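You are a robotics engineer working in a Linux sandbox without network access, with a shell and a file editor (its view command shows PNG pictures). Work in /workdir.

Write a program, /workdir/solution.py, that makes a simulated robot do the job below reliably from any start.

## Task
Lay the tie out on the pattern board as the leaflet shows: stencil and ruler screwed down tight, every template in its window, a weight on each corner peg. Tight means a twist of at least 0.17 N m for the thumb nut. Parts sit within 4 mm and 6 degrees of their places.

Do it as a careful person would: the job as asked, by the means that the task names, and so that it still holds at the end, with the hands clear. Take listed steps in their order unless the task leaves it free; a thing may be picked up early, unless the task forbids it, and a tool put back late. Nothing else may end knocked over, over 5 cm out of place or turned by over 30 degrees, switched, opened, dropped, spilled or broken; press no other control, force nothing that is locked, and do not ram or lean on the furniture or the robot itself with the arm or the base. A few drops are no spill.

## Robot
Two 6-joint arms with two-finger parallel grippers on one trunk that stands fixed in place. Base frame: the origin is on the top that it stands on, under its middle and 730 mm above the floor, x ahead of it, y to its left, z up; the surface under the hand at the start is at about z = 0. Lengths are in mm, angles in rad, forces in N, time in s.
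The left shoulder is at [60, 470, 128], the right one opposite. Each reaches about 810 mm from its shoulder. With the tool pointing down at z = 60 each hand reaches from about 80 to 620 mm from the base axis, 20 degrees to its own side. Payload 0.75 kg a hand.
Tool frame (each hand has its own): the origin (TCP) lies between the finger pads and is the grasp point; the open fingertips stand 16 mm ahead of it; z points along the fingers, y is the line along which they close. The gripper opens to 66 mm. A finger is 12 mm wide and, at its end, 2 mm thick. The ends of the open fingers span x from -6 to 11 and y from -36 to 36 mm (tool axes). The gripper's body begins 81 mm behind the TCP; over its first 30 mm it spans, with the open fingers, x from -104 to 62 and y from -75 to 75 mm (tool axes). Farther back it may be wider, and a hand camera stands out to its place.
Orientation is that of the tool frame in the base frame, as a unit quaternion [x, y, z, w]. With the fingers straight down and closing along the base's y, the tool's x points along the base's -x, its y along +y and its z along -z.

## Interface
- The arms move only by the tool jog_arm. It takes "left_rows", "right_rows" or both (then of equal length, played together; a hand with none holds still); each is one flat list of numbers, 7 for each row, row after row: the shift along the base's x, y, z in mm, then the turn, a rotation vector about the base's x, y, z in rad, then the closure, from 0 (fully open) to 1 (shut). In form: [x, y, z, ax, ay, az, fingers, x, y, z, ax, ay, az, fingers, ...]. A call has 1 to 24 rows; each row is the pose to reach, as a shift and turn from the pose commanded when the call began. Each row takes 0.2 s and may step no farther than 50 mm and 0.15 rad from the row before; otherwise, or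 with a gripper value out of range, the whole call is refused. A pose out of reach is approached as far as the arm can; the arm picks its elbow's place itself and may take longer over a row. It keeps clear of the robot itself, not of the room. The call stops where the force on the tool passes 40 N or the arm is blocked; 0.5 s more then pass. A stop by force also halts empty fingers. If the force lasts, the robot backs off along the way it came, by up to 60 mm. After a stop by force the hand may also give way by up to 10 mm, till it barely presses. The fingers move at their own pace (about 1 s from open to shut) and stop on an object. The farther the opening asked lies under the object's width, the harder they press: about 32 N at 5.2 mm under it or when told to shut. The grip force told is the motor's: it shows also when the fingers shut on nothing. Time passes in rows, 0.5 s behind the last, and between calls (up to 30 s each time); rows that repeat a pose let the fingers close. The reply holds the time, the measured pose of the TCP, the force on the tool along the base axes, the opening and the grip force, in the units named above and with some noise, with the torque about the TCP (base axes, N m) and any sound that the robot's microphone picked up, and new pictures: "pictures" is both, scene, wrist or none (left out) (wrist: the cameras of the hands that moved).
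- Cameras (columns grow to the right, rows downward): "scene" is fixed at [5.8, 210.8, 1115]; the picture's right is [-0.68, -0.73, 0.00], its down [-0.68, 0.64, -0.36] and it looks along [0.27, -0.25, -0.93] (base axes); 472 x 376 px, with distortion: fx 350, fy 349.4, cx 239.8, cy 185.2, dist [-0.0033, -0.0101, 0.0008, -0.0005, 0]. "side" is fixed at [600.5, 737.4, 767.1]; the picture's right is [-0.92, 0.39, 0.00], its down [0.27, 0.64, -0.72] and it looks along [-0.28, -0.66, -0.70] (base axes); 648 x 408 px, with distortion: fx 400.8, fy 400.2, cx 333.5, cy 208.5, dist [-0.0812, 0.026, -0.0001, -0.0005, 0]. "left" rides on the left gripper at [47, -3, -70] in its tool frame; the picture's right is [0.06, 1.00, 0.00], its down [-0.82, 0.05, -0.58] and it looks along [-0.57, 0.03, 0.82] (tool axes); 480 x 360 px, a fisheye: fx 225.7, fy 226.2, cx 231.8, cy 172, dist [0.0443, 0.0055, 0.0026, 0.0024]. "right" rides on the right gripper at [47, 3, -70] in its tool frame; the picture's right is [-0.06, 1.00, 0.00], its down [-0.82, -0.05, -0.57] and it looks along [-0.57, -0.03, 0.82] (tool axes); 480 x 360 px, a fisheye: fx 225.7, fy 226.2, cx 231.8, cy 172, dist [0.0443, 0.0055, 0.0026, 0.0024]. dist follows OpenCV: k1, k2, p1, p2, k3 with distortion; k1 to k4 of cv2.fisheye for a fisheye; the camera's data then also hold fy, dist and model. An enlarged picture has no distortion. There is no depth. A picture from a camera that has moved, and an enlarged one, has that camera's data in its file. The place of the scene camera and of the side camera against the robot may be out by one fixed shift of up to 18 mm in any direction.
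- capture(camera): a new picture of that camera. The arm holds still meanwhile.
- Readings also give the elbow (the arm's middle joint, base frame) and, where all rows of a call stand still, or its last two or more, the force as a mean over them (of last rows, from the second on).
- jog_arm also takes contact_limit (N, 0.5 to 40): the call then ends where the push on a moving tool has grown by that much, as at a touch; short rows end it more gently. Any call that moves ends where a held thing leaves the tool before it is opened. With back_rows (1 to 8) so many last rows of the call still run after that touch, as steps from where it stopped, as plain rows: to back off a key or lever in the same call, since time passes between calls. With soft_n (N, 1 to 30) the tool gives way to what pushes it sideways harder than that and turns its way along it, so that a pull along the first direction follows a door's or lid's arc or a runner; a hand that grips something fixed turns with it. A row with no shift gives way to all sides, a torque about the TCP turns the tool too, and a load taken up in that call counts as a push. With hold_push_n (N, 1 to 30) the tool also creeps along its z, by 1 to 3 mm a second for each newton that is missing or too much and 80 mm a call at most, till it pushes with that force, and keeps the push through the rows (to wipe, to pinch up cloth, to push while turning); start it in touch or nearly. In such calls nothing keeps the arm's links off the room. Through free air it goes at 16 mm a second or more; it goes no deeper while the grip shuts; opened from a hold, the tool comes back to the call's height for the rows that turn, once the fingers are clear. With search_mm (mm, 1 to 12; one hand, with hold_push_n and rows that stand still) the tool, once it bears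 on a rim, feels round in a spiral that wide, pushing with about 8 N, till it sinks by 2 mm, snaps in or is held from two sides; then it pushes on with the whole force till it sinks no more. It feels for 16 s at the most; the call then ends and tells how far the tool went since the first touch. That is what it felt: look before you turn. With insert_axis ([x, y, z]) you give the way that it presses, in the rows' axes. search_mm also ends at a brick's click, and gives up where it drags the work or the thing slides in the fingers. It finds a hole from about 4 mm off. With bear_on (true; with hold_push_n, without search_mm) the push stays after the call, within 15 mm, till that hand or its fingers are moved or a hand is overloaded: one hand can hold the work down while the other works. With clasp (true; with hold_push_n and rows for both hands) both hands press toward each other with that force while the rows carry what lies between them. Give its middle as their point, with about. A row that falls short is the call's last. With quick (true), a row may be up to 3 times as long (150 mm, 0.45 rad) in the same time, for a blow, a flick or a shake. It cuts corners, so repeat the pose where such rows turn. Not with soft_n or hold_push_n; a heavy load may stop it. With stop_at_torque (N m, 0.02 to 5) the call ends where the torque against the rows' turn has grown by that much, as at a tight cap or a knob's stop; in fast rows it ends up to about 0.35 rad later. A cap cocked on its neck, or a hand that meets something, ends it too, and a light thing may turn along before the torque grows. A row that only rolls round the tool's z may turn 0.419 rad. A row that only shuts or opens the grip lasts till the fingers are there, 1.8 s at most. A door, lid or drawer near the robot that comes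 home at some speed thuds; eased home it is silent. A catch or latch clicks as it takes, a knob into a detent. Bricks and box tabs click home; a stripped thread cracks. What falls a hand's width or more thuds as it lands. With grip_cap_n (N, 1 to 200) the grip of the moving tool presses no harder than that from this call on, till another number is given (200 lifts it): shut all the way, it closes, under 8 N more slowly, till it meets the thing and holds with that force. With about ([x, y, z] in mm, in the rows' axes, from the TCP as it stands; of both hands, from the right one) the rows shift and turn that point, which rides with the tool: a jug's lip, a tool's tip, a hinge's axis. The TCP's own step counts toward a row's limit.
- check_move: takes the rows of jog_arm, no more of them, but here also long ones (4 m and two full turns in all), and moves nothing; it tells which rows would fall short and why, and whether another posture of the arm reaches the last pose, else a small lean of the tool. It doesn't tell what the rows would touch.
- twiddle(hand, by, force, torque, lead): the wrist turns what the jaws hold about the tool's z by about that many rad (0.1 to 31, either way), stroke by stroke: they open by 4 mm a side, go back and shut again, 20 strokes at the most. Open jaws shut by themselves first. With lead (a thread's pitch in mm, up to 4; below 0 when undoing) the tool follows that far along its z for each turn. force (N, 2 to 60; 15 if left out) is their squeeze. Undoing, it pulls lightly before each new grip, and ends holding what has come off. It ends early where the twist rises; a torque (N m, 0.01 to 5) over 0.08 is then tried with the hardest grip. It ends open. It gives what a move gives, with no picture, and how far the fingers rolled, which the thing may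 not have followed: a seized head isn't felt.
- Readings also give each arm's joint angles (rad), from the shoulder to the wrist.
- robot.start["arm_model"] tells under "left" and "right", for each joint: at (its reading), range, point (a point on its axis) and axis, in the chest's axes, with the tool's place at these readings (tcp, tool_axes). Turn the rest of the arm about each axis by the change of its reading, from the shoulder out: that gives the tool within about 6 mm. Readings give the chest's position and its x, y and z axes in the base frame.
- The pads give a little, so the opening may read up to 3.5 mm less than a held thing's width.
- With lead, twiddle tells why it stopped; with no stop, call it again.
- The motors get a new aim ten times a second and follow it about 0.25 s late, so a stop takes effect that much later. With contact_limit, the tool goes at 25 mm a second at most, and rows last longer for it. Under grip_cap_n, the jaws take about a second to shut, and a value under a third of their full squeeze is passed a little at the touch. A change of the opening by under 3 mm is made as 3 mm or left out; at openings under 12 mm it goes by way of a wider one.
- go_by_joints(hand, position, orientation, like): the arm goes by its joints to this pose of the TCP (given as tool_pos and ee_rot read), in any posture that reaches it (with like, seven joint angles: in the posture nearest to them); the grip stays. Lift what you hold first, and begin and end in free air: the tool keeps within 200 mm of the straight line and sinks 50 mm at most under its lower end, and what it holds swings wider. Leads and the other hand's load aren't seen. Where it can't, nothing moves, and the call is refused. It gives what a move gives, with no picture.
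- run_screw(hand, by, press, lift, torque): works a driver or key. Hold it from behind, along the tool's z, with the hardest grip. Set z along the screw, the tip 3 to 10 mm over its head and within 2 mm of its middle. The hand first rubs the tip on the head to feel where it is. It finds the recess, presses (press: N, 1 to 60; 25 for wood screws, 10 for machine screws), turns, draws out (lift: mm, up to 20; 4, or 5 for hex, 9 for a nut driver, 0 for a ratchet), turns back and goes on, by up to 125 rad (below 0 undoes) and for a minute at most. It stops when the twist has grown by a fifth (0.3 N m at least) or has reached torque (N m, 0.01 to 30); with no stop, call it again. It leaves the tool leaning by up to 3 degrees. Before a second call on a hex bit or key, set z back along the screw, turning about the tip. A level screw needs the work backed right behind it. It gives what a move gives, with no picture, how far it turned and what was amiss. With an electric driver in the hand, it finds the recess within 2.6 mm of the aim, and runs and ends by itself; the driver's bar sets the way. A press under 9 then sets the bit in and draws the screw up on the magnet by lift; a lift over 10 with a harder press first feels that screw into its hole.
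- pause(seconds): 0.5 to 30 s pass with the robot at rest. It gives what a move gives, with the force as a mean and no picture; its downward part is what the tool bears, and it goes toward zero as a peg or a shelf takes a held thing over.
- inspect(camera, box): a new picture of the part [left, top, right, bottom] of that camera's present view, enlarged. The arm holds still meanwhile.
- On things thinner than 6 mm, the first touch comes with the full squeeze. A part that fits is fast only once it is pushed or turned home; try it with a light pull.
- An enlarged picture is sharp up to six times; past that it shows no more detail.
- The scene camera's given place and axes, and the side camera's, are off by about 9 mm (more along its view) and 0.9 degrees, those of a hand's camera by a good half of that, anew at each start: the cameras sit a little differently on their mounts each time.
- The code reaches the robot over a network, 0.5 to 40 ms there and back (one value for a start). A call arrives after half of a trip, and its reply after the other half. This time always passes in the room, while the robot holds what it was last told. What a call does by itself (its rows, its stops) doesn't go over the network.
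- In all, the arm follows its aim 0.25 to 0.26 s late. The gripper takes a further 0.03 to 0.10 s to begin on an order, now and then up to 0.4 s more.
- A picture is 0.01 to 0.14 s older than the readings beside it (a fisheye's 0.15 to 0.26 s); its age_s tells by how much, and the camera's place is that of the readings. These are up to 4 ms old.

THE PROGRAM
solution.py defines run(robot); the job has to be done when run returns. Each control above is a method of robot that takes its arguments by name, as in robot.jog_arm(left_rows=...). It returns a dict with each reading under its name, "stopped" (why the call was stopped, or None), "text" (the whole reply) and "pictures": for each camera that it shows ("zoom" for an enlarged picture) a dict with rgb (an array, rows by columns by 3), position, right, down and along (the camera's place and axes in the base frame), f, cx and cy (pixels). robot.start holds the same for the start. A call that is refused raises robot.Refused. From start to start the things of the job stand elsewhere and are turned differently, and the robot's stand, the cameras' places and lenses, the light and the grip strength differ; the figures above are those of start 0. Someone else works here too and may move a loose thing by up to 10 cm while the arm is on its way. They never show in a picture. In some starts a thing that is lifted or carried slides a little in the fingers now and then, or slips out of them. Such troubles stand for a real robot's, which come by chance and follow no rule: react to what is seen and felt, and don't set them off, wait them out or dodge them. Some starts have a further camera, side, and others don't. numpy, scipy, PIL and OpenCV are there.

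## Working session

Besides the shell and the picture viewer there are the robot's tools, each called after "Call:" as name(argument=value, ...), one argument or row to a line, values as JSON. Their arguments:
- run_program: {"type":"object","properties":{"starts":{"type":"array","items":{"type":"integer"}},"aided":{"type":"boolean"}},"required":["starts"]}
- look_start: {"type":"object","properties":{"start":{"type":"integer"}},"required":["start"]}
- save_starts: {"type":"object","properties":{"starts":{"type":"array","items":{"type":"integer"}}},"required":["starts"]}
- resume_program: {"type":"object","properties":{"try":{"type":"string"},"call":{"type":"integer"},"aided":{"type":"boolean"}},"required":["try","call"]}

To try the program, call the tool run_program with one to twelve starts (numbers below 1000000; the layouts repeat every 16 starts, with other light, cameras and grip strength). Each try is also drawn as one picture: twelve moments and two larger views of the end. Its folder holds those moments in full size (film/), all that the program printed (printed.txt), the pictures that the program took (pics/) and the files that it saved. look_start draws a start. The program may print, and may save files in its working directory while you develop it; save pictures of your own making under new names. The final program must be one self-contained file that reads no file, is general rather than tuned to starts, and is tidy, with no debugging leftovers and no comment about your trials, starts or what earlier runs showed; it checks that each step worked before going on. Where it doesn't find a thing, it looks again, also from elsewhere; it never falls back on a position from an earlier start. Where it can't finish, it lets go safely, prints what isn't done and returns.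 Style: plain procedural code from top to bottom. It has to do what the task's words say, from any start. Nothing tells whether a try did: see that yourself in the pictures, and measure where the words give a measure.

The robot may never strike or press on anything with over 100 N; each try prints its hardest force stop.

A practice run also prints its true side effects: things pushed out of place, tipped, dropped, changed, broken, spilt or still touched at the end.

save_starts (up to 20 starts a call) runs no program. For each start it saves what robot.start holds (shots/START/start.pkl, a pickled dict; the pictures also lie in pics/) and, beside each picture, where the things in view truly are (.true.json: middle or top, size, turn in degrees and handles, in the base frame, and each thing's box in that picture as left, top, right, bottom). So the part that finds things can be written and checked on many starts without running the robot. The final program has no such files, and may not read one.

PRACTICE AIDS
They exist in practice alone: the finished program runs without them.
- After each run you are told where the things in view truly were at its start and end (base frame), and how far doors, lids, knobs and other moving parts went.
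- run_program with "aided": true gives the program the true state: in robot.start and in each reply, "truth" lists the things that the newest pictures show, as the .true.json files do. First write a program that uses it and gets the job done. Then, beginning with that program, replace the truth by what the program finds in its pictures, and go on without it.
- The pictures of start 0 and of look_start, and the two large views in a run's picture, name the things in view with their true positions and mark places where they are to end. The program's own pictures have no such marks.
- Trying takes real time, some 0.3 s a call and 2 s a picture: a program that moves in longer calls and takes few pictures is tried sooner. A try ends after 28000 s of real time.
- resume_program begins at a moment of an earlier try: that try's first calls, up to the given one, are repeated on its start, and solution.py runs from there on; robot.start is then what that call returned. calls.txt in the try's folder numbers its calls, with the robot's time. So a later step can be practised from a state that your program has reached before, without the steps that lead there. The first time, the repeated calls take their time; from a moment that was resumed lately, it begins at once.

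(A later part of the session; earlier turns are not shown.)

```bash
cd /workdir && wc -l dev/p*.py dev/e13.py dev/z_log.py && cat dev/b.sh && cat dev/p2_arm.py
```

```text
  549 dev/p1_vision.py
  259 dev/p2_arm.py
  147 dev/p3_find.py
  263 dev/p4_handle.py
  111 dev/p5_fit.py
   41 dev/e13.py
   51 dev/z_log.py
 1421 total
#!/bin/sh
cd /workdir && dev/mk.sh dev/p1_vision.py dev/p2_arm.py dev/p3_find.py dev/p4_handle.py dev/p5_fit.py "$@"


# ---------------------------------------------------------------- the arms

JOINTS = [0, 1, 3, 4, 5, 6]
DOWN = frame(axes=np.diag([-1.0, 1.0, -1.0]))
WRIST, REACH, WIDEST = (0.0, 0.0, -200.0), 594.0, 66.0
JUMP = np.array([4, 7, 7, 7, 10, 8]) / 1000  # the least that a stuck joint moves


def new_arm(robot, hand):
    model, chest = robot.start['arm_model'][hand], np.array(robot.start['chest position'], float)
    axes, points = unit(np.array(model['axis'])[JOINTS]), np.array(model['point'])[JOINTS] + chest
    arm = SimpleNamespace(robot=robot, hand=hand, side=np.sign(points[1, 1]), shoulder=points[1],
                          twists=np.c_[np.cross(points, axes), axes], zero=np.array(model['at'])[JOINTS],
                          home=frame(model['tcp'] + chest, squared(model['tool_axes'])),
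                          limits=np.array(model['range'])[JOINTS], offsets=np.zeros(6), closure=0.0, held=None)
    note(arm, robot.start)
    arm.aim, arm.lens = arm.angles, robot.start['pictures'][hand]
    arm.white = white_of(arm.lens['rgb'])
    arm.mount = arm.given_mount = inv(arm.pose) @ read_pose(arm.lens)
    return arm


def chain(arm, angles):
    """The tool's pose at these joint angles, and the twist that each joint gives it."""
    pose, columns = np.eye(4), []
    for twist, motion in zip(arm.twists, screw(arm.twists * (angles - arm.zero)[:, None])):
        columns.append(adjoint(pose) @ twist)
        pose = pose @ motion
    return pose @ arm.home, np.array(columns).T


def solved(arm, pose, angles):
    """The joint angles near these that give this pose."""
    for _ in range(25):
        reached, jacobian = chain(arm, angles)
        step = np.linalg.lstsq(jacobian, twist_of(pose @ inv(reached)), rcond=1e-7)[0]
        angles = angles + step * min(1, 0.4 / (np.abs(step).max() + 1e-12))
        if np.abs(step).max() < 1e-4:
            break
    return angles


def bearing(arm, point):
    return np.arctan2(point[1] - arm.shoulder[1], point[0] - arm.shoulder[0])


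def posture(arm, pose):
    """The joint angles for a pose of the tool, or None where the arm can't take it with some room to spare."""
    wrist = carried(pose, WRIST)
    if not 190 < norm(wrist - arm.shoulder) < REACH:
        return None
    way = bearing(arm, wrist)
    angles = solved(arm, pose, np.array([-way, 0.2, 1.6, 0.0, 1.3, wrapped(yaw_of(pose @ DOWN) - way)]))
    read = angles - arm.offsets
    within = np.all(read > arm.limits[:, 0] + 0.1) and np.all(read < arm.limits[:, 1] - 0.1)
    if within and abs(read[3]) < 1.3 and read[4] > 0.25 and np.abs(chain(arm, angles)[0] - pose).max() < 0.01:
        return angles
    return None


def note(arm, reply):
    """Takes over a reply's readings. The pose reads finer than the joints, so the angles are taken from it."""
    hand = arm.hand
    read = frame(reply[hand + '_tool_pos'], Rotation.from_quat(reply[hand + '_ee_rot']).as_matrix())
    arm.angles = solved(arm, read, np.array(reply[hand + '_joint angles'])[JOINTS])
    arm.pose = chain(arm, arm.angles + arm.offsets)[0]
    arm.opening = reply[hand + '_gripper_width']
    return reply


def play(arm):
    """How far each joint's aim has to lead before friction lets it follow."""
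    return np.array([4.5, 3 + 0.016 * norm((arm.pose[:3, 3] - arm.shoulder)[:2]), 3.5, 2, 3, 5]) / 1000


def jog(arm, aims, **options):
    """Sends the joints' aims, row by row, and keeps track of the last one."""
    for first in range(0, len(aims), 24):
        start, rows = chain(arm, arm.aim)[0], []
        for aim in aims[first:first + 24]:
            pose = chain(arm, aim)[0]
            rows += [*(pose - start)[:3, 3], *turn_of(pose @ inv(start)), arm.closure]
        reply = note(arm, arm.robot.jog_arm(**{arm.hand + '_rows': [float(value) for value in rows]}, **options))
        arm.aim = arm.angles if reply['stopped'] else aim
        if reply['stopped']:
            break
    return reply


def route(arm, pose, step):
    """Joint angles, as they read, along a way to a pose that bends round the shoulder."""
    start, end = arm.angles + arm.offsets, posture(arm, pose)
    if end is None or norm((pose - arm.pose)[:3]) < 10 and norm(turn_of(pose @ inv(arm.pose))) < 0.3:
        end = solved(arm, pose, start)
    ends = np.array([(norm(p[:2] - arm.shoulder[:2]), bearing(arm, p), p[2]) for p in (arm.pose[:3, 3], pose[:3, 3])])
    length = norm((ends[1] - ends[0]) * [1, ends[:, 0].max(), 1])
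    spin = max(norm(turn_of(pose @ inv(arm.pose))), abs((end - start) @ [-1, 0, 0, 0, 0, 1]), np.abs(end - start).max())
    count = int(max(length / step, spin / 0.1)) + 1
    path = []
    for share in np.arange(1, count + 1) / count:
        angles = start + share * (end - start)
        radius, way, z = ends[0] + share * (ends[1] - ends[0])
        place = (arm.shoulder[0] + radius * np.cos(way), arm.shoulder[1] + radius * np.sin(way), z)
        path.append(solved(arm, frame(place, chain(arm, angles)[0][:3, :3]), angles) - arm.offsets)


def move(arm, pose, step=30.0, **options):
    """Moves the tool to a pose, each joint's aim leading by its play."""
    path = route(arm, pose, step)
    way = np.diff(np.vstack([arm.angles, path]), axis=0)
    aims = path + play(arm) * np.clip(way * len(path) / 0.008, -1, 1)
    reply = jog(arm, np.vstack([aims, aims[-1:]]), **options)
    if not reply['stopped']:
        arm.aim = arm.aim + 0.7 * np.clip(arm.angles - path[-1], -0.03, 0.03)
    return reply


def miss(arm, pose):
    """How far the tool is from a pose: sideways, in height, in yaw and in tilt."""
    shift, spin = (pose - arm.pose)[:3, 3], np.degrees(turn_of(pose @ inv(arm.pose)))
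    return np.array([norm(shift[:2]), abs(shift[2]), abs(spin[2]), norm(spin[:2])])


def settle(arm, pose, within=(1.2, 1.5, 1.5, 1.5), tries=8):
    """Closes in on a pose. The joints stick and then jump, so only those are driven that promise to help."""
    if norm((pose - arm.pose)[:3, 3]) > 9 or max(miss(arm, pose)[2:]) > 3:
        move(arm, pose)
    scale = 1 / np.array([within[0], within[0], within[1], *np.radians([within[3], within[3], within[2]])])
    for _ in range(tries):
        if np.all(miss(arm, pose) < within):
            return True
        jacobian = scale[:, None] * adjoint(frame(-arm.pose[:3, 3])) @ chain(arm, arm.angles + arm.offsets)[1]
        error = scale * np.r_[(pose - arm.pose)[:3, 3], turn_of(pose @ inv(arm.pose))]
        choices = []
        for number in range(1, 64):
            columns = jacobian * (number >> np.arange(6) & 1)
            steps = np.linalg.solve(columns.T @ columns + 100 * np.eye(6), columns.T @ error)
            choices.append((norm(error - columns @ steps) ** 2 + norm(columns * 0.0022) ** 2, number, steps))
        steps = min(choices)[2]
        start, way = arm.angles, np.sign(steps)
        back = start - way * (np.abs(steps) < JUMP) * (JUMP + play(arm))
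        jog(arm, [back] * int(np.any(back != start)) + [start + steps + way * play(arm)] * 2)
        arm.aim = arm.aim + 0.5 * (arm.angles - start - steps)
    return bool(np.all(miss(arm, pose) < within))


def set_fingers(arm, opening, **options):
    arm.closure = float(np.clip(1 - opening / WIDEST, 0, 1))
    return jog(arm, [arm.aim] * 3, **options)


def pointing(x, y, z, yaw, lean=(0.0, 0.0)):
    """A pose of the tool that points down, or leans by a turn about a level axis."""
    return frame((x, y, z), turn([*lean, 0]) @ turn(EZ * yaw)) @ DOWN


def rest(arm):
    move(arm, pointing(arm.shoulder[0] + 250, arm.shoulder[1], 230, 0))


def look(arm, at=None, radius=0.0):
    """A picture of the hand's camera, enlarged round a point if one is given."""
    eye = arm.pose @ arm.mount
    if at is None:
        picture = arm.robot.capture(camera=arm.hand)['pictures'][arm.hand]
    else:
        point = carried(inv(eye), at)
        half = np.clip(arm.lens['f'] * radius / norm(point), 40, 150)
        middle = np.clip(project(arm.lens, point), half, np.array(arm.lens['rgb'].shape[1::-1]) - half)
        box = [int(value) for value in (*(middle - half), *(middle + half))]
        picture = arm.robot.inspect(camera=arm.hand, box=box)['pictures']['zoom']
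    return dict(prepared(picture, arm.white, [placed(finger_shape(arm.opening), inv(arm.mount))]), eye=eye)


# ---------------------------------------------------------------- calibration

# What may be off: the board's pose; then for each arm its joints' zeros and its camera's mount.
BOARD_DOUBT = np.r_[20, 20, 0.3, np.radians([0.1, 0.1, 2])]
ARM_DOUBT = np.r_[np.radians([1.2, 1, 1, 3, 2, 3]), 6, 6, 11, np.radians([0.6, 0.6, 0.6])]


def expected(job, arm, angles):
    """Where the hand's camera should see the board (without angles: its fingers), and how that varies with the errors."""
    slope, first = np.zeros((6, 30)), 6 if arm.side > 0 else 18
    slope[:, first + 6:first + 12] = -np.eye(6)
    if angles is None:
        return inv(arm.mount), slope
    tool, jacobian = chain(arm, angles + arm.offsets)
    back = inv(tool @ arm.mount)
    slope[:, :6], slope[:, first:first + 6] = adjoint(back @ job.board), -adjoint(back) @ jacobian
    return back @ job.board, slope


def adjust(job):
    """Finds the errors that explain all sightings best."""
    for _ in range(3):
        normal = np.diag(np.r_[BOARD_DOUBT, ARM_DOUBT, ARM_DOUBT] ** -2)
        pull = -normal @ job.errors
        for arm, angles, seen, firmness in job.sightings:
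            pose, slope = expected(job, arm, angles)
            off = twist_of(seen @ inv(pose))
            strain = off @ inv(inv(firmness) + slope @ job.spread @ slope.T) @ off
            weighted = slope.T @ firmness / (1 + strain / 30)
            normal, pull = normal + weighted @ slope, pull + weighted @ off
        job.errors = job.errors + np.linalg.solve(normal, pull)
        job.board = job.first_board @ screw(job.errors[:6])
        for arm, errors in zip(job.arms, job.errors[6:].reshape(2, 12)):
            arm.offsets, arm.mount = errors[:6], arm.given_mount @ screw(errors[6:])
            arm.pose = chain(arm, arm.angles + arm.offsets)[0]
    job.spread = inv(normal)


def take_sighting(job, arm, of_fingers=False):
    view, angles = look(arm), None if of_fingers else arm.angles
    pose, slope = expected(job, arm, angles)
    slack = doubt(inv(arm.mount), 0.3, 0.4 if of_fingers else 0.1)
    spread = 2 * slope @ job.spread @ slope.T + 9 * slack
    if of_fingers:
        found = search(dict(view, blockers=[]), dict(finger_shape(arm.opening), hulls=[]), pose, spread)
    else:
        found = search(view, SHAPES['board'], pose, spread)
    if found['share'] > 0.62 and found['count'] > 40:
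        job.sightings.append((arm, angles, found['pose'], inv(inv(found['told'] + inv(100 * spread)) + slack)))
        adjust(job)
        return True
    return False


def over_board(job, arm, x, y, z, roll, out=0.0, aside=0.0):
    """A pose over the arm's half of the board, rolled and leaning against the way in which the arm reaches."""
    place = carried(job.board, (x, arm.side * y, z))
    way = bearing(arm, place)
    return pointing(*place, way + arm.side * roll, (turn(EZ * way) @ [aside, -out, 0])[:2])


def calibrate(job, arm):
    """Finds the camera's mount from the fingers against the white board, and the joints' zeros from views of it."""
    good = 0
    for y, roll, opening in ((90, 0.0, 66), (110, -0.4, 40), (100, 0.3, 54), (120, -0.2, 30)):
        if good < 2:
            move(arm, over_board(job, arm, -50, y, 70, roll))
            set_fingers(arm, opening)
            good += take_sighting(job, arm, of_fingers=True)
    set_fingers(arm, WIDEST)
    views = 0
    for stand in ((-50, 100, 130, 0, 0, 0), (-40, 110, 90, -1.3, 0, 0), (-20, 90, 80, -2.4, 0, 0), (-10, 20, 140, -2.2, 0.5, 0),
                  (-60, 150, 200, -0.6, -0.1, 0.25), (-20, 0, 110, 0, 0.5, -0.3), (-90, 170, 90, 0.2, -0.2, 0),
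                  (-80, 60, 160, 1.0, 0.2, 0.3), (-40, 60, 80, 1.3, 0.1, -0.2), (10, 70, 70, 2.4, 0.1, 0),
                  (20, 130, 100, 1.9, 0.3, 0), (-60, 40, 70, 0.8, 0, 0)):
        pose = over_board(job, arm, *stand)
        if posture(arm, pose) is not None:
            move(arm, pose)
            set_fingers(arm, WIDEST)
            views += take_sighting(job, arm)
    rest(arm)
    return good > 0 and views >= 5
```

```bash
cd /workdir && cat dev/p1_vision.py
```

```text
"""Lays the tie out on the pattern board in the leaflet's order.

Every part is found by fitting its edges in the pictures. The board also serves to calibrate the arms, and each part
is brought to its place by what the hand's camera sees. Lengths are in mm, poses are 4 x 4 matrices.
"""
from types import SimpleNamespace

import cv2
import numpy as np
from numpy.linalg import inv, norm
from scipy.spatial import ConvexHull
from scipy.spatial.transform import Rotation

# ---------------------------------------------------------------- geometry

EX, EY, EZ = np.eye(3)


def unit(v):
    v = np.asarray(v, float)
    return v / (norm(v, axis=-1, keepdims=True) + 1e-12)


def turn(vector):
    return Rotation.from_rotvec(vector).as_matrix()


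def turn_of(matrix):
    return Rotation.from_matrix(matrix[:3, :3]).as_rotvec()


def squared(axes):
    u, _, v = np.linalg.svd(np.array(axes, float).T)
    return u @ v


def frame(place=(0, 0, 0), axes=np.eye(3)):
    pose = np.eye(4)
    pose[:3, :3], pose[:3, 3] = axes, place
    return pose


def flat(x, y, z, yaw=0.0):
    return frame((x, y, z), turn(EZ * yaw))


def carried(pose, points):
    return np.asarray(points, float) @ pose[:3, :3].T + pose[:3, 3]


def yaw_of(pose):
    return np.arctan2(pose[1, 0] - pose[0, 1], pose[0, 0] + pose[1, 1])


def tilt_of(pose):
    return np.arccos(np.clip(pose[2, 2], -1, 1))


def wrapped(angle):
    return (angle + np.pi) % (2 * np.pi) - np.pi


def screw(twist):
    """The motion of a twist (shift, turn), or of many."""
    v, w = twist[..., :3], twist[..., 3:]
    a = norm(w, axis=-1, keepdims=True) + 1e-5
    wv = np.cross(w, v)
    pose = np.zeros(twist.shape[:-1] + (4, 4))
    pose[..., :3, :3] = turn(w)
    pose[..., :3, 3] = v + (1 - np.cos(a)) / a ** 2 * wv + (a - np.sin(a)) / a ** 3 * np.cross(w, wv)
    pose[..., 3, 3] = 1
    return pose


def twist_of(pose):
    w, p = turn_of(pose), pose[:3, 3]
    a = norm(w) + 1e-4
    wp = np.cross(w, p)
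    return np.r_[p - wp / 2 + (1 - a / 2 / np.tan(a / 2)) / a ** 2 * np.cross(w, wp), w]


def adjoint(pose):
    """Takes twists from the axes of a pose into those in which the pose is given."""
    axes = pose[:3, :3]
    return np.block([[axes, np.cross(pose[:3, 3], axes.T).T], [np.zeros((3, 3)), axes]])


def doubt(pose, shift, degrees):
    """The covariance of a pose that may be off by so much along and about its own axes."""
    root = adjoint(pose) * np.r_[np.ones(3) * shift, np.ones(3) * np.radians(degrees)]
    return root @ root.T


def clipped(polygon, normal, level):
    kept = []
    for a, b in zip(polygon, np.roll(polygon, -1, 0)):
        s, t = a @ normal - level, b @ normal - level
        if s <= 0:
            kept.append(a)
        if s * t < 0:
            kept.append(a + (b - a) * s / (s - t))
    return np.array(kept)


def outward(polygon):
    """The side normals of an anticlockwise polygon."""
    sides = np.roll(polygon, -1, 0) - polygon
    return unit(np.c_[sides[:, 1], -sides[:, 0]])


def inset(polygon, gap):
    normals = outward(polygon)
    levels = (normals * polygon).sum(1) - gap
    return np.array([np.linalg.solve(normals[[i - 1, i]], levels[[i - 1, i]]) for i in range(len(polygon))])


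def centroid(polygon):
    following = np.roll(polygon, -1, 0)
    areas = polygon[:, 0] * following[:, 1] - polygon[:, 1] * following[:, 0]
    return (polygon + following).T @ areas / 3 / areas.sum()


def rectangle(half_x, half_y, x=0.0, y=0.0):
    return np.array([(1, 1), (-1, 1), (-1, -1), (1, -1)]) * [half_x, half_y] + [x, y]


def circle(radius, x=0.0, y=0.0, sides=28):
    angles = np.arange(sides) * 2 * np.pi / sides
    return np.c_[x + radius * np.cos(angles), y + radius * np.sin(angles)]


def raised(polygon, *heights):
    return np.vstack([np.c_[polygon, np.full(len(polygon), z)] for z in heights])


# ---------------------------------------------------------------- shapes: edge samples and the bodies that hide them

SHARP, SMOOTH, PRINTED = range(3)
SAMPLE_KEYS = ('point', 'along', 'face', 'other', 'radius', 'kind', 'tint', 'body')


def edge(a, b, face, other, tint, spacing, kind=SHARP, radius=0.0, body=-1):
    """Samples on the edge from a to b between two faces. A rounded edge is kept as the axis of its rounding."""
    a, b, face, other = (np.array(v, float) for v in (a, b, face, other))
    length = norm(b - a)
    count = max(1, int(round(length / spacing)))
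    margin = min(0.45, (0.6 + 1.2 * radius) / length)
    steps = margin + (1 - 2 * margin) * (np.arange(count) + 0.5) / count
    points = a + steps[:, None] * (b - a) - radius * (face + other) / (1 + max(face @ other, -0.7))
    values = (unit(b - a), face, other, radius, kind, tint, body)
    shape = {key: np.array([value] * count) for key, value in zip(SAMPLE_KEYS[1:], values)}
    return dict(shape, point=points, hulls=[], plates=[])


def joined(*shapes):
    whole = {key: np.concatenate([shape[key] for shape in shapes]) for key in SAMPLE_KEYS}
    firsts = np.cumsum([0] + [len(shape['hulls']) for shape in shapes])
    whole['body'] = np.concatenate([np.where(s['body'] < 0, -1, s['body'] + n) for s, n in zip(shapes, firsts)])
    whole['hulls'] = [hull for shape in shapes for hull in shape['hulls']]
    whole['plates'] = [plate for shape in shapes for plate in shape['plates']]
    return whole


def placed(shape, pose):
    moved = dict(shape, point=carried(pose, shape['point']))
    for key in ('along', 'face', 'other'):
        moved[key] = shape[key] @ pose[:3, :3].T
    back = inv(pose)
    moved['hulls'] = [planes @ back for planes in shape['hulls']]
    moved['plates'] = [(into @ back, mask, thickness) for into, mask, thickness in shape['plates']]
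    return moved


def only(shape, keep):
    return dict(shape, **{key: shape[key][keep] for key in SAMPLE_KEYS})


def blind(shape):
    """The shape as a thing that hides others but isn't looked for."""
    return only(shape, slice(0))


def solid(corners, tint, spacing, radius=0.0):
    hull = ConvexHull(corners)
    edges = []
    for i, triangle in enumerate(hull.simplices):
        for k, j in enumerate(hull.neighbors[i]):
            face, other = hull.equations[i, :3], hull.equations[j, :3]
            if j > i and face @ other < 0.9999:
                a, b = corners[np.delete(triangle, k)]
                edges.append(edge(a, b, face, other, tint, spacing, SMOOTH if face @ other > 0.6 else SHARP, radius, 0))
    return dict(joined(*edges), hulls=[np.unique(hull.equations.round(5), axis=0)])


def plate(rim, holes, thickness, tint, spacing):
    """A plate with holes whose underside lies at z = 0."""
    edges = []
    mask = np.zeros((1200, 1200), np.uint8)
    for polygon, sign in [(rim, 1)] + [(hole, -1) for hole in holes]:
        cv2.fillPoly(mask, [np.round((polygon * 4 + 600) * 16).astype(np.int32)], int(sign > 0), shift=4)
        for a, b, normal in zip(polygon, np.roll(polygon, -1, 0), outward(polygon) * sign):
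            step = spacing if sign > 0 else spacing / 2
            edges.append(edge([*a, thickness], [*b, thickness], EZ, [*normal, 0], tint, step))
            edges.append(edge([*a, 0], [*b, 0], -EZ, [*normal, 0], tint, step))
    return dict(joined(*edges), plates=[(np.eye(4), cv2.erode(mask, np.ones((3, 3))), thickness)])


def printed(points, z, tint, spacing, closed=True):
    pairs = list(zip(points, np.roll(points, -1, 0)))[:None if closed else -1]
    return joined(*[edge([*a, z], [*b, z], EZ, EZ, tint, spacing, PRINTED) for a, b in pairs])


def crossed(shape, eye, ends, own=None):
    """Which of the sight lines from the eye to these points pass through the shape."""
    hit = np.zeros(len(ends), bool)
    for number, planes in enumerate(shape['hulls']):
        start, slope = planes[:, :3] @ eye + planes[:, 3], (ends - eye) @ planes[:, :3].T
        with np.errstate(divide='ignore', invalid='ignore'):
            cut = -start / slope
        enters, leaves = np.where(slope < 0, cut, 0).max(1), np.where(slope >= 0, cut, 0.999).min(1)
        hit |= (enters < np.minimum(leaves, 0.999)) & (True if own is None else own != number)
    for into, mask, thickness in shape['plates']:
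        start, slope = carried(into, eye), (ends - eye) @ into[:3, :3].T
        for z in (0, thickness):
            cut = (z - start[2]) / (slope[:, 2] + 1e-9)
            cell = np.clip(np.round((start[:2] + cut[:, None] * slope[:, :2]) * 4 + 600), 0, 1199).astype(int)
            hit |= (cut > 0) & (cut < 0.999) & (mask[cell[:, 1], cell[:, 0]] > 0)
    return hit


# ---------------------------------------------------------------- the parts

MAT_TOP, BOARD_TOP, STENCIL_THICK, RULER_THICK = 9.0, 24.0, 4.0, 5.0
STUD_HIGH, PEG_HIGH, NUT_HIGH, WEIGHT_THICK, HANDLE_TOP = 22.0, 14.0, 15.0, 5.0, 24.0
STUDS = [(-63.0, 95.0), (-63.0, -95.0)]
PEGS = [(75.0, 158.0), (75.0, -158.0), (-75.0, 158.0), (-75.0, -158.0)]
TIE_AXIS = np.array([22.0, 0.0])
TIE = np.array([(21, 100), (-21, 100), (-12, 64), (-31, -66), (0, -103), (31, -66), (12, 64)], float)
COLLAR = np.array([(27, 103), (19.5, 72), (54, 58), (43, 100)])
CUT = np.array([0.45, 1.0])
STENCIL_HANDLE = (-21.0, 0.0)
NUT_HEAD, NUT_COLLAR = raised(circle(12.35), 5, NUT_HIGH), raised(circle(7), 0, 5)
PAD_X, TIP = 3.1, 17.8


def blade(upper, lower):
    return clipped(clipped(TIE[2:], CUT, upper), -CUT, -lower)


WINDOWS = {name: polygon + TIE_AXIS for name, polygon in {
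    'red': TIE[[0, 1, 2, 6]], 'blue': blade(200, 24), 'yellow': blade(24, -15), 'purple': blade(-15, -54),
    'orange': blade(-54, -200), 'teal': COLLAR, 'pink': (COLLAR * [-1, 1])[::-1]}.items()}
OPENINGS = [TIE + TIE_AXIS, WINDOWS['teal'], WINDOWS['pink']]


def template_shape(colour):
    window = WINDOWS[colour]
    return joined(solid(raised(inset(window, 0.44) - centroid(window), 0, 8), colour, 1.5, 0.8),
                  solid(raised(rectangle(7, 5), 4, HANDLE_TOP), colour, 2.0, 1.0))


def board_shape():
    slab = solid(raised(rectangle(110, 190), -15, 0), 'pale', 5.0, 0.5)
    pegs = [solid(np.vstack([raised(circle(8, *at), 0, PEG_HIGH - 3), raised(circle(5.6, *at), PEG_HIGH)]), 'wood', 3.0)
            for at in PEGS]
    studs = [blind(solid(raised(circle(3.3, *at, sides=8), 0, STUD_HIGH), 'steel', 9.0)) for at in STUDS]
    cuts = [WINDOWS['red'][2:], WINDOWS['yellow'][[0, -1]], WINDOWS['purple'][[0, -1]], WINDOWS['orange'][[0, -1]],
            np.array([(0, 100), (0, -188)]) + TIE_AXIS]
    lines = [printed(polygon, 0, 'ink', 4.0) for polygon in OPENINGS] + [printed(c, 0, 'ink', 4.0, False) for c in cuts]
    return joined(only(slab, slab['point'][:, 2] > -1), *pegs, *studs, *lines)


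def stencil_shape():
    holes = [circle(3.4, *at, sides=12) for at in STUDS]
    handle = solid(raised(rectangle(6, 16, *STENCIL_HANDLE), 2, HANDLE_TOP), 'green', 9.0, 1.0)
    return joined(plate(rectangle(88, 120), OPENINGS + holes, STENCIL_THICK, 'green', 5.0), blind(handle))


def ruler_shape():
    holes = [circle(3.4, 0, y, sides=12) for _, y in STUDS]
    stripe = plate(rectangle(15, 113), [rectangle(12, 110)], 0.02, 'stripe', 4.0)
    return joined(plate(rectangle(22.5, 120), holes, RULER_THICK, 'pale', 5.0), placed(stripe, frame(EZ * RULER_THICK)))


def nut_shape():
    bore = plate(circle(12.3), [circle(3.25, sides=12)], NUT_HIGH, 'brass', 2.0)
    bore = only(dict(bore, plates=[]), norm(bore['point'][:, :2], axis=1) < 5)
    return joined(solid(NUT_HEAD, 'brass', 1.5), solid(NUT_COLLAR, 'brass', 1.5), bore)


def finger_shape(opening):
    """The outlines of both fingers in the tool frame, and their bodies with a little to spare."""
    pieces = []
    for side in (-1, 1):
        def at(*points):
            return (np.array(points, float) + [PAD_X, opening / 2, 0]) * [1, side, 1] + EZ * (TIP - 16)
        near, far, far_end, outer, outer_end = at((4.9, 0, 16), (-4.9, 0, 16), (-27.2, 6.2, -45), (4.9, 1.8, 16), (14.2, 22, -30))
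        pieces.append(edge(near, far, -side * EY, EZ, 'dark', 1.0))
        pieces.append(edge(far, far_end, -side * EY, -EX + 0.37 * EZ, 'dark', 2.0))
        pieces.append(edge(outer, outer_end, EX + 0.2 * EZ, side * EY + 0.44 * EZ, 'dark', 1.5))
        blade_ = at((5.6, -0.7, 16.6), (-5.6, -0.7, 16.6), (5.6, 2.6, 16.6), (-5.6, 2.6, 16.6),
                    (-34, 7, -62), (22, 7, -62), (22, 37, -62), (-34, 37, -62))
        root = at(*[(x, y, z) for x, z in ((13, -36), (21, -43), (25, -55), (22, -80), (-20, -80)) for y in (6, 45)])
        pieces += [blind(solid(blade_, 'dark', 50.0)), blind(solid(root, 'dark', 50.0))]
    return joined(*pieces)


SHAPES = {colour: template_shape(colour) for colour in WINDOWS}
SHAPES.update(board=board_shape(), stencil=stencil_shape(), ruler=ruler_shape(), nut=nut_shape(),
              weight=plate(circle(24.8), [circle(9, sides=16)], WEIGHT_THICK, 'steel', 2.5))
SHAPES['fallen nut'] = SHAPES['nut']
SHAPES['nut'] = only(SHAPES['nut'], SHAPES['nut']['point'][:, 2] > NUT_HIGH - 0.1)

# ---------------------------------------------------------------- pictures

# Hue, its tolerance, and the least and greatest strength, in the plane of log(red / green) and log(blue / green).
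TINTS = {'blue': (123, 24, 0.27, 9), 'purple': (58, 17, 0.3, 9), 'pink': (25, 15, 0.24, 9), 'red': (-4, 15, 0.5, 9),
         'orange': (-47, 15, 0.56, 9), 'yellow': (-80, 13, 0.58, 9), 'brass': (-75, 16, 0.62, 9),
         'teal': (177, 28, 0.28, 9), 'green': (-128, 30, 0.125, 0.7), 'stripe': (-115, 25, 0.3, 9),
         'wood': (-58, 22, 0.2, 1.0)}
NO_FIT = {'told': np.zeros((6, 6)), 'share': 0.0, 'count': 0, 'merit': 0.0}


def ramp(value, middle, width):
    return np.clip(0.5 + (value - middle) / width, 0, 1)


def likeness(rgb, tint):
    """How well white-balanced colours agree with a tint, from 0 to 1."""
    level = rgb.mean(-1)
    if tint == 'dark':
        return 1 - ramp(level, 85, 70)
    logs = np.log(np.maximum(rgb, 0) + 8)
    a, b = logs[..., 0] - logs[..., 1], logs[..., 2] - logs[..., 1]
    strength = np.hypot(a, b)
    if tint in ('pale', 'steel', 'ink'):
        return (1 - ramp(strength, 0.19, 0.1)) * ramp(level, 105 if tint == 'pale' else 75, 70)
    hue, tolerance, least, most = TINTS[tint]
    off = np.abs(wrapped(np.arctan2(b, a) - np.radians(hue)))
    return ((1 - ramp(np.degrees(off), tolerance, 0.6 * tolerance)) * ramp(strength, least, 0.5 * least)
            * (1 - ramp(strength, most, 0.3 * most)) * ramp(level, 14, 12))


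def white_of(rgb):
    """The colour cast of a picture, from its bright and nearly neutral pixels."""
    logs = np.log(cv2.blur(rgb, (3, 3))[::3, ::3].reshape(-1, 3) + 8.0)
    cast = (logs - logs[:, 1:2])[(logs[:, 1] > 4.8) & (logs.max(1) < 5.52)]
    cast = cast[np.abs(cast - [0.08, 0, -0.06]).max(1) < 0.16]
    return np.exp(np.median(cast, 0) if len(cast) > 50 else [0.08, 0, -0.06]).astype(np.float32)


def read_pose(picture):
    return frame(picture['position'], squared([picture['right'], picture['down'], picture['along']]))


def prepared(picture, white, blockers=()):
    """A picture ready for fitting. The blockers are shapes in the camera's axes that may hide what is looked for."""
    image = cv2.GaussianBlur(picture['rgb'].astype(np.float32) / white, (0, 0), 0.7)
    return dict(picture, image=image, blockers=list(blockers), maps={})


def project(view, points):
    x, y, z = points[..., 0], points[..., 1], points[..., 2]
    if view.get('model') == 'fisheye':
        k, r = view['dist'], np.hypot(x, y) + 1e-9
        angle = np.arctan2(r, z)
        square = np.minimum(angle ** 2, 2.5)
        scale = angle * (1 + square * (k[0] + square * (k[1] + square * (k[2] + square * k[3])))) / r
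    else:
        scale = 1 / np.maximum(z, 1e-3)
        if view.get('model') == 'radial':
            square = np.minimum((x * x + y * y) * scale ** 2, 2.0)
            scale = scale * (1 + square * (view['dist'][0] + square * view['dist'][1]))
    return np.stack([view['f'] * x * scale + view['cx'], view.get('fy', view['f']) * y * scale + view['cy']], -1)


def sight(view, pixels):
    """The directions in which pixels look, in the camera's axes."""
    wanted = (np.asarray(pixels, float) - [view['cx'], view['cy']]) / view['f']
    guess = wanted.copy()
    for _ in range(8):
        r = norm(guess, axis=-1, keepdims=True) + 1e-9
        angle = r if view.get('model') == 'fisheye' else np.arctan(r)
        rays = np.concatenate([np.sin(angle) * guess / r, np.cos(angle)], -1)
        guess = guess + 0.85 * (wanted - (project(view, rays) - [view['cx'], view['cy']]) / view['f'])
    return rays


def inside(view, pixels, margin=5):
    rows, columns = view['image'].shape[:2]
    x, y = pixels[..., 0], pixels[..., 1]
    within = (x > margin) & (x < columns - 1 - margin) & (y > margin) & (y < rows - 1 - margin)
    if view.get('model') == 'fisheye':
        within &= np.hypot(x - view['cx'], y - view['cy']) < 1.08 * view['f'] - margin
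    return within


def sampled(image, pixels):
    pixels = np.clip(pixels, -9, 4000).astype(np.float32)
    return cv2.remap(image, pixels[..., 0], pixels[..., 1], cv2.INTER_LINEAR)


def outline(view, shape, pose, most=700):
    """The edge samples that the camera can see of a shape at this pose (in the camera's axes)."""
    eye = inv(pose)[:3, 3]
    back = unit(eye - shape['point'])
    front, other = (shape['face'] * back).sum(1), (shape['other'] * back).sum(1)
    grazing = shape.get('grazing', 0.0)
    rim = (front > grazing) != (other > grazing)
    keep = rim | (shape['kind'] != SMOOTH) & (np.minimum(front, other) > np.where(shape['tint'] == 'brass', 0, 0.17))
    keep &= inside(view, project(view, carried(pose, shape['point'])))
    part, back, rim = only(shape, keep), back[keep], rim[keep]
    between = unit(part['face'] + part['other'])
    across = unit(np.cross(part['along'], back))
    across *= np.where((across * between).sum(1, keepdims=True) < 0, -1, 1)
    points = part['point'] + part['radius'][:, None] * np.where(rim[:, None], across, between)
    seen = carried(pose, points)
    free = ~crossed(shape, eye, points + 0.3 * back, part['body'])
    for blocker in view['blockers']:
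        free &= ~crossed(blocker, np.zeros(3), seen * 0.995)
    chosen = np.flatnonzero(free)
    chosen = chosen[np.linspace(0, len(chosen) - 1, min(most, len(chosen))).astype(int)]
    seen, pixels = seen[chosen], project(view, seen[chosen])
    tangent = unit(project(view, seen + 0.05 * part['along'][chosen] @ pose[:3, :3].T) - pixels)
    normal = np.c_[tangent[:, 1], -tangent[:, 0]]
    beside = project(view, seen + 0.05 * across[chosen] @ pose[:3, :3].T) - pixels
    normal *= np.where((normal * beside).sum(1, keepdims=True) < 0, -1, 1)
    return {'point': seen, 'pixel': pixels, 'normal': normal, 'tint': part['tint'][chosen], 'rim': rim[chosen],
            'printed': part['kind'][chosen] == PRINTED, 'handle': (part['body'][chosen] == 1) & np.isin(part['tint'][chosen], list(WINDOWS))}


def edge_candidates(view, line, reach):
    """For each sample, the places along its normal where the picture has an edge, and how well each suits it."""
    steps = np.arange(-reach - 4, reach + 4.1, 1.0)
    tangent = np.c_[-line['normal'][:, 1], line['normal'][:, 0]]
    track = line['pixel'][:, None] + steps[:, None] * line['normal'][:, None]
    rgb = sum(sampled(view['image'], track + shift * tangent[:, None]) for shift in (-1.2, 0, 1.2)) / 3
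    level = rgb[..., :2].mean(-1)

    def at(values, shift):
        return values[:, 3 + shift:values.shape[1] - 3 + shift]

    ridge = (at(level, -2) + at(level, 2)) / 2 - at(level, 0)
    power = np.where(line['printed'][:, None], ridge, norm(at(rgb, 1) - at(rgb, -1), axis=-1))
    suits = np.zeros_like(power)
    for tint in np.unique(line['tint']):
        rows = line['tint'] == tint
        like, tone = likeness(rgb[rows], tint), level[rows]
        within, beyond = np.maximum(at(like, -2), at(like, -3)), np.minimum(at(like, 2), at(like, 3))
        lighter = ramp(at(tone, -2) - at(tone, 2), 0, 8)
        if tint == 'ink':
            fit = np.minimum(at(like, -3), at(like, 3)) * ramp(np.minimum(at(tone, -3), at(tone, 3)) - at(tone, 0), 2, 3)
        elif tint == 'dark':
            fit = within * (1 - lighter)
        elif tint == 'pale':
            fit = within * (0.3 + 0.7 * lighter)
        elif tint == 'steel':
            fit = np.maximum(within, beyond)
        elif tint == 'brass':
            fit = np.maximum(within, beyond) - 0.5 * np.minimum(within, beyond)
        else:
            fit = within * np.where(line['rim'][rows, None], 1 - 0.85 * beyond, 0.35 * beyond)
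        suits[rows] = fit
    left, middle, right = power[:, :-2], power[:, 1:-1], power[:, 2:]
    peak = (middle > left) & (middle >= right) & (middle > 2)
    offsets = steps[4:-4] + np.clip(0.5 * (left - right) / np.minimum(left - 2 * middle + right, -1e-6), -1, 1)
    enough = np.where(line['printed'][:, None], 5.0, 16.0)
    return offsets, peak * suits[:, 1:-1] * middle ** 2 / (middle ** 2 + enough ** 2) * inside(view, track[:, 4:-4], 3)


def fit(view, shape, pose, spread, reach=8, start=None):
    """Fits a shape to a picture, from an expected pose in the camera's axes and its covariance.

    Gives the pose, what the picture tells of it (an information matrix), the share of the outline that is matched,
    and the number of matched samples.
    """
    expected, firmness = pose, inv(spread)
    pose = pose if start is None else start
    result = dict(NO_FIT, pose=pose)
    for span in [r for r in (40, 24, 14, 8) if r < reach * 0.8] * (reach > 8) + [5, 4][reach < 6:] + [3]:
        span = reach if result['count'] == 0 else span
        line = outline(view, shape, pose)
        if len(line['point']) < 8:
            return dict(NO_FIT, pose=pose)
        offsets, merit = edge_candidates(view, line, span)
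        slope = np.stack([((project(view, line['point'] + 0.02 * e) - line['pixel']) * line['normal']).sum(1) / 0.02
                          for e in np.eye(3)], -1)
        slope = np.c_[slope, np.cross(line['point'], slope)]
        strayed, step, rows = twist_of(pose @ inv(expected)), np.zeros(6), np.arange(len(slope))
        grain = max(1.0, 0.2 * view['f'] / norm(line['point'], axis=1).mean())
        worth = min(1.0, 60 / len(rows)) / (0.5 * grain) ** 2
        for width in np.geomspace(max(span * 0.6, grain), max(span * 0.15, 0.7 * grain), 6):
            pull = merit * np.exp(-0.5 * ((offsets - (slope @ step)[:, None]) / width) ** 2)
            best = pull.argmax(1)
            weight = pull[rows, best]
            told = worth * (slope.T * weight) @ slope
            step = np.linalg.solve(told + firmness, worth * slope.T @ (weight * offsets[rows, best]) - firmness @ strayed)
        pose = screw(step) @ pose
        matched = (merit * (np.abs(offsets - (slope @ step)[:, None]) < 1.5 * grain)).max(1) > 0.3
        telling = (line['rim'] | line['printed'] | np.isin(line['tint'], ('brass', 'steel'))) & ~line['handle']
        result = {'pose': pose, 'told': told, 'count': max(1, int(matched.sum())),
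                  'share': matched[telling].sum() / max(8, telling.sum()), 'merit': weight.mean()}
    return result


def tint_map(view, tint, blur):
    """Slopes of a picture's likeness to a tint; for ink, the closeness of a thin dark line."""
    if (tint, 0) not in view['maps']:
        like = likeness(view['image'], tint)
        if tint == 'ink':
            level = view['image'][..., :2].mean(-1)
            dip = cv2.morphologyEx(level, cv2.MORPH_BLACKHAT, np.ones((5, 5)))
            like = ramp(dip, 12, 14) * cv2.erode(cv2.dilate(like, np.ones((5, 5))), np.ones((9, 9)))
        view['maps'][tint, 0] = like.astype(np.float32)
    if blur and (tint, blur) not in view['maps']:
        soft = cv2.GaussianBlur(view['maps'][tint, 0], (0, 0), blur) * blur
        view['maps'][tint, blur] = soft if tint == 'ink' else np.dstack(np.gradient(soft)[::-1]) * 2.5
    return view['maps'][tint, blur]


def agreement(view, line, motions, blur):
    """How well an outline lies on the picture's edges after each of many motions."""
    pixels = project(view, line['point'] @ motions[:, :3, :3].transpose(0, 2, 1) + motions[:, None, :3, 3])
    total = np.zeros(len(motions))
    for tint in np.unique(line['tint']):
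        rows = (line['tint'] == tint) & (line['rim'] | (tint == 'ink'))
        if rows.any():
            values = sampled(tint_map(view, tint, blur), pixels[:, rows])
            total += (np.minimum(values, 0.6) if tint == 'ink' else -(values * line['normal'][rows]).sum(-1)).sum(1)
    return total


def search(view, shape, pose, spread, tries=3):
    """Like fit, for a pose that may be far off: tries many poses and narrows them down before fitting."""
    random = np.random.default_rng(0)
    line = outline(view, shape, pose, 160)
    if len(line['point']) < 8:
        return dict(NO_FIT, pose=pose)
    root = np.linalg.cholesky(spread + 1e-12 * np.eye(6))
    kept = np.zeros((1, 6))
    for count, scale, blur in ((6000, 1.2, 7), (2500, 0.35, 4), (2000, 0.15, 2)):
        trial = kept[random.integers(len(kept), size=count)] + scale * random.normal(size=(count, 6))
        motions = screw(trial @ root.T)
        score = agreement(view, line, motions, blur) - 0.002 * len(line['point']) * (trial ** 2).sum(1)
        order = np.argsort(-score)[:40]
        kept = trial[order]
    fits = [fit(view, shape, pose, spread, 8, motions[i] @ pose) for i in order[[0, 4, 15, 30][:tries]]]
    return max(fits, key=lambda found: found['share'] * np.sqrt(found['count']))
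```

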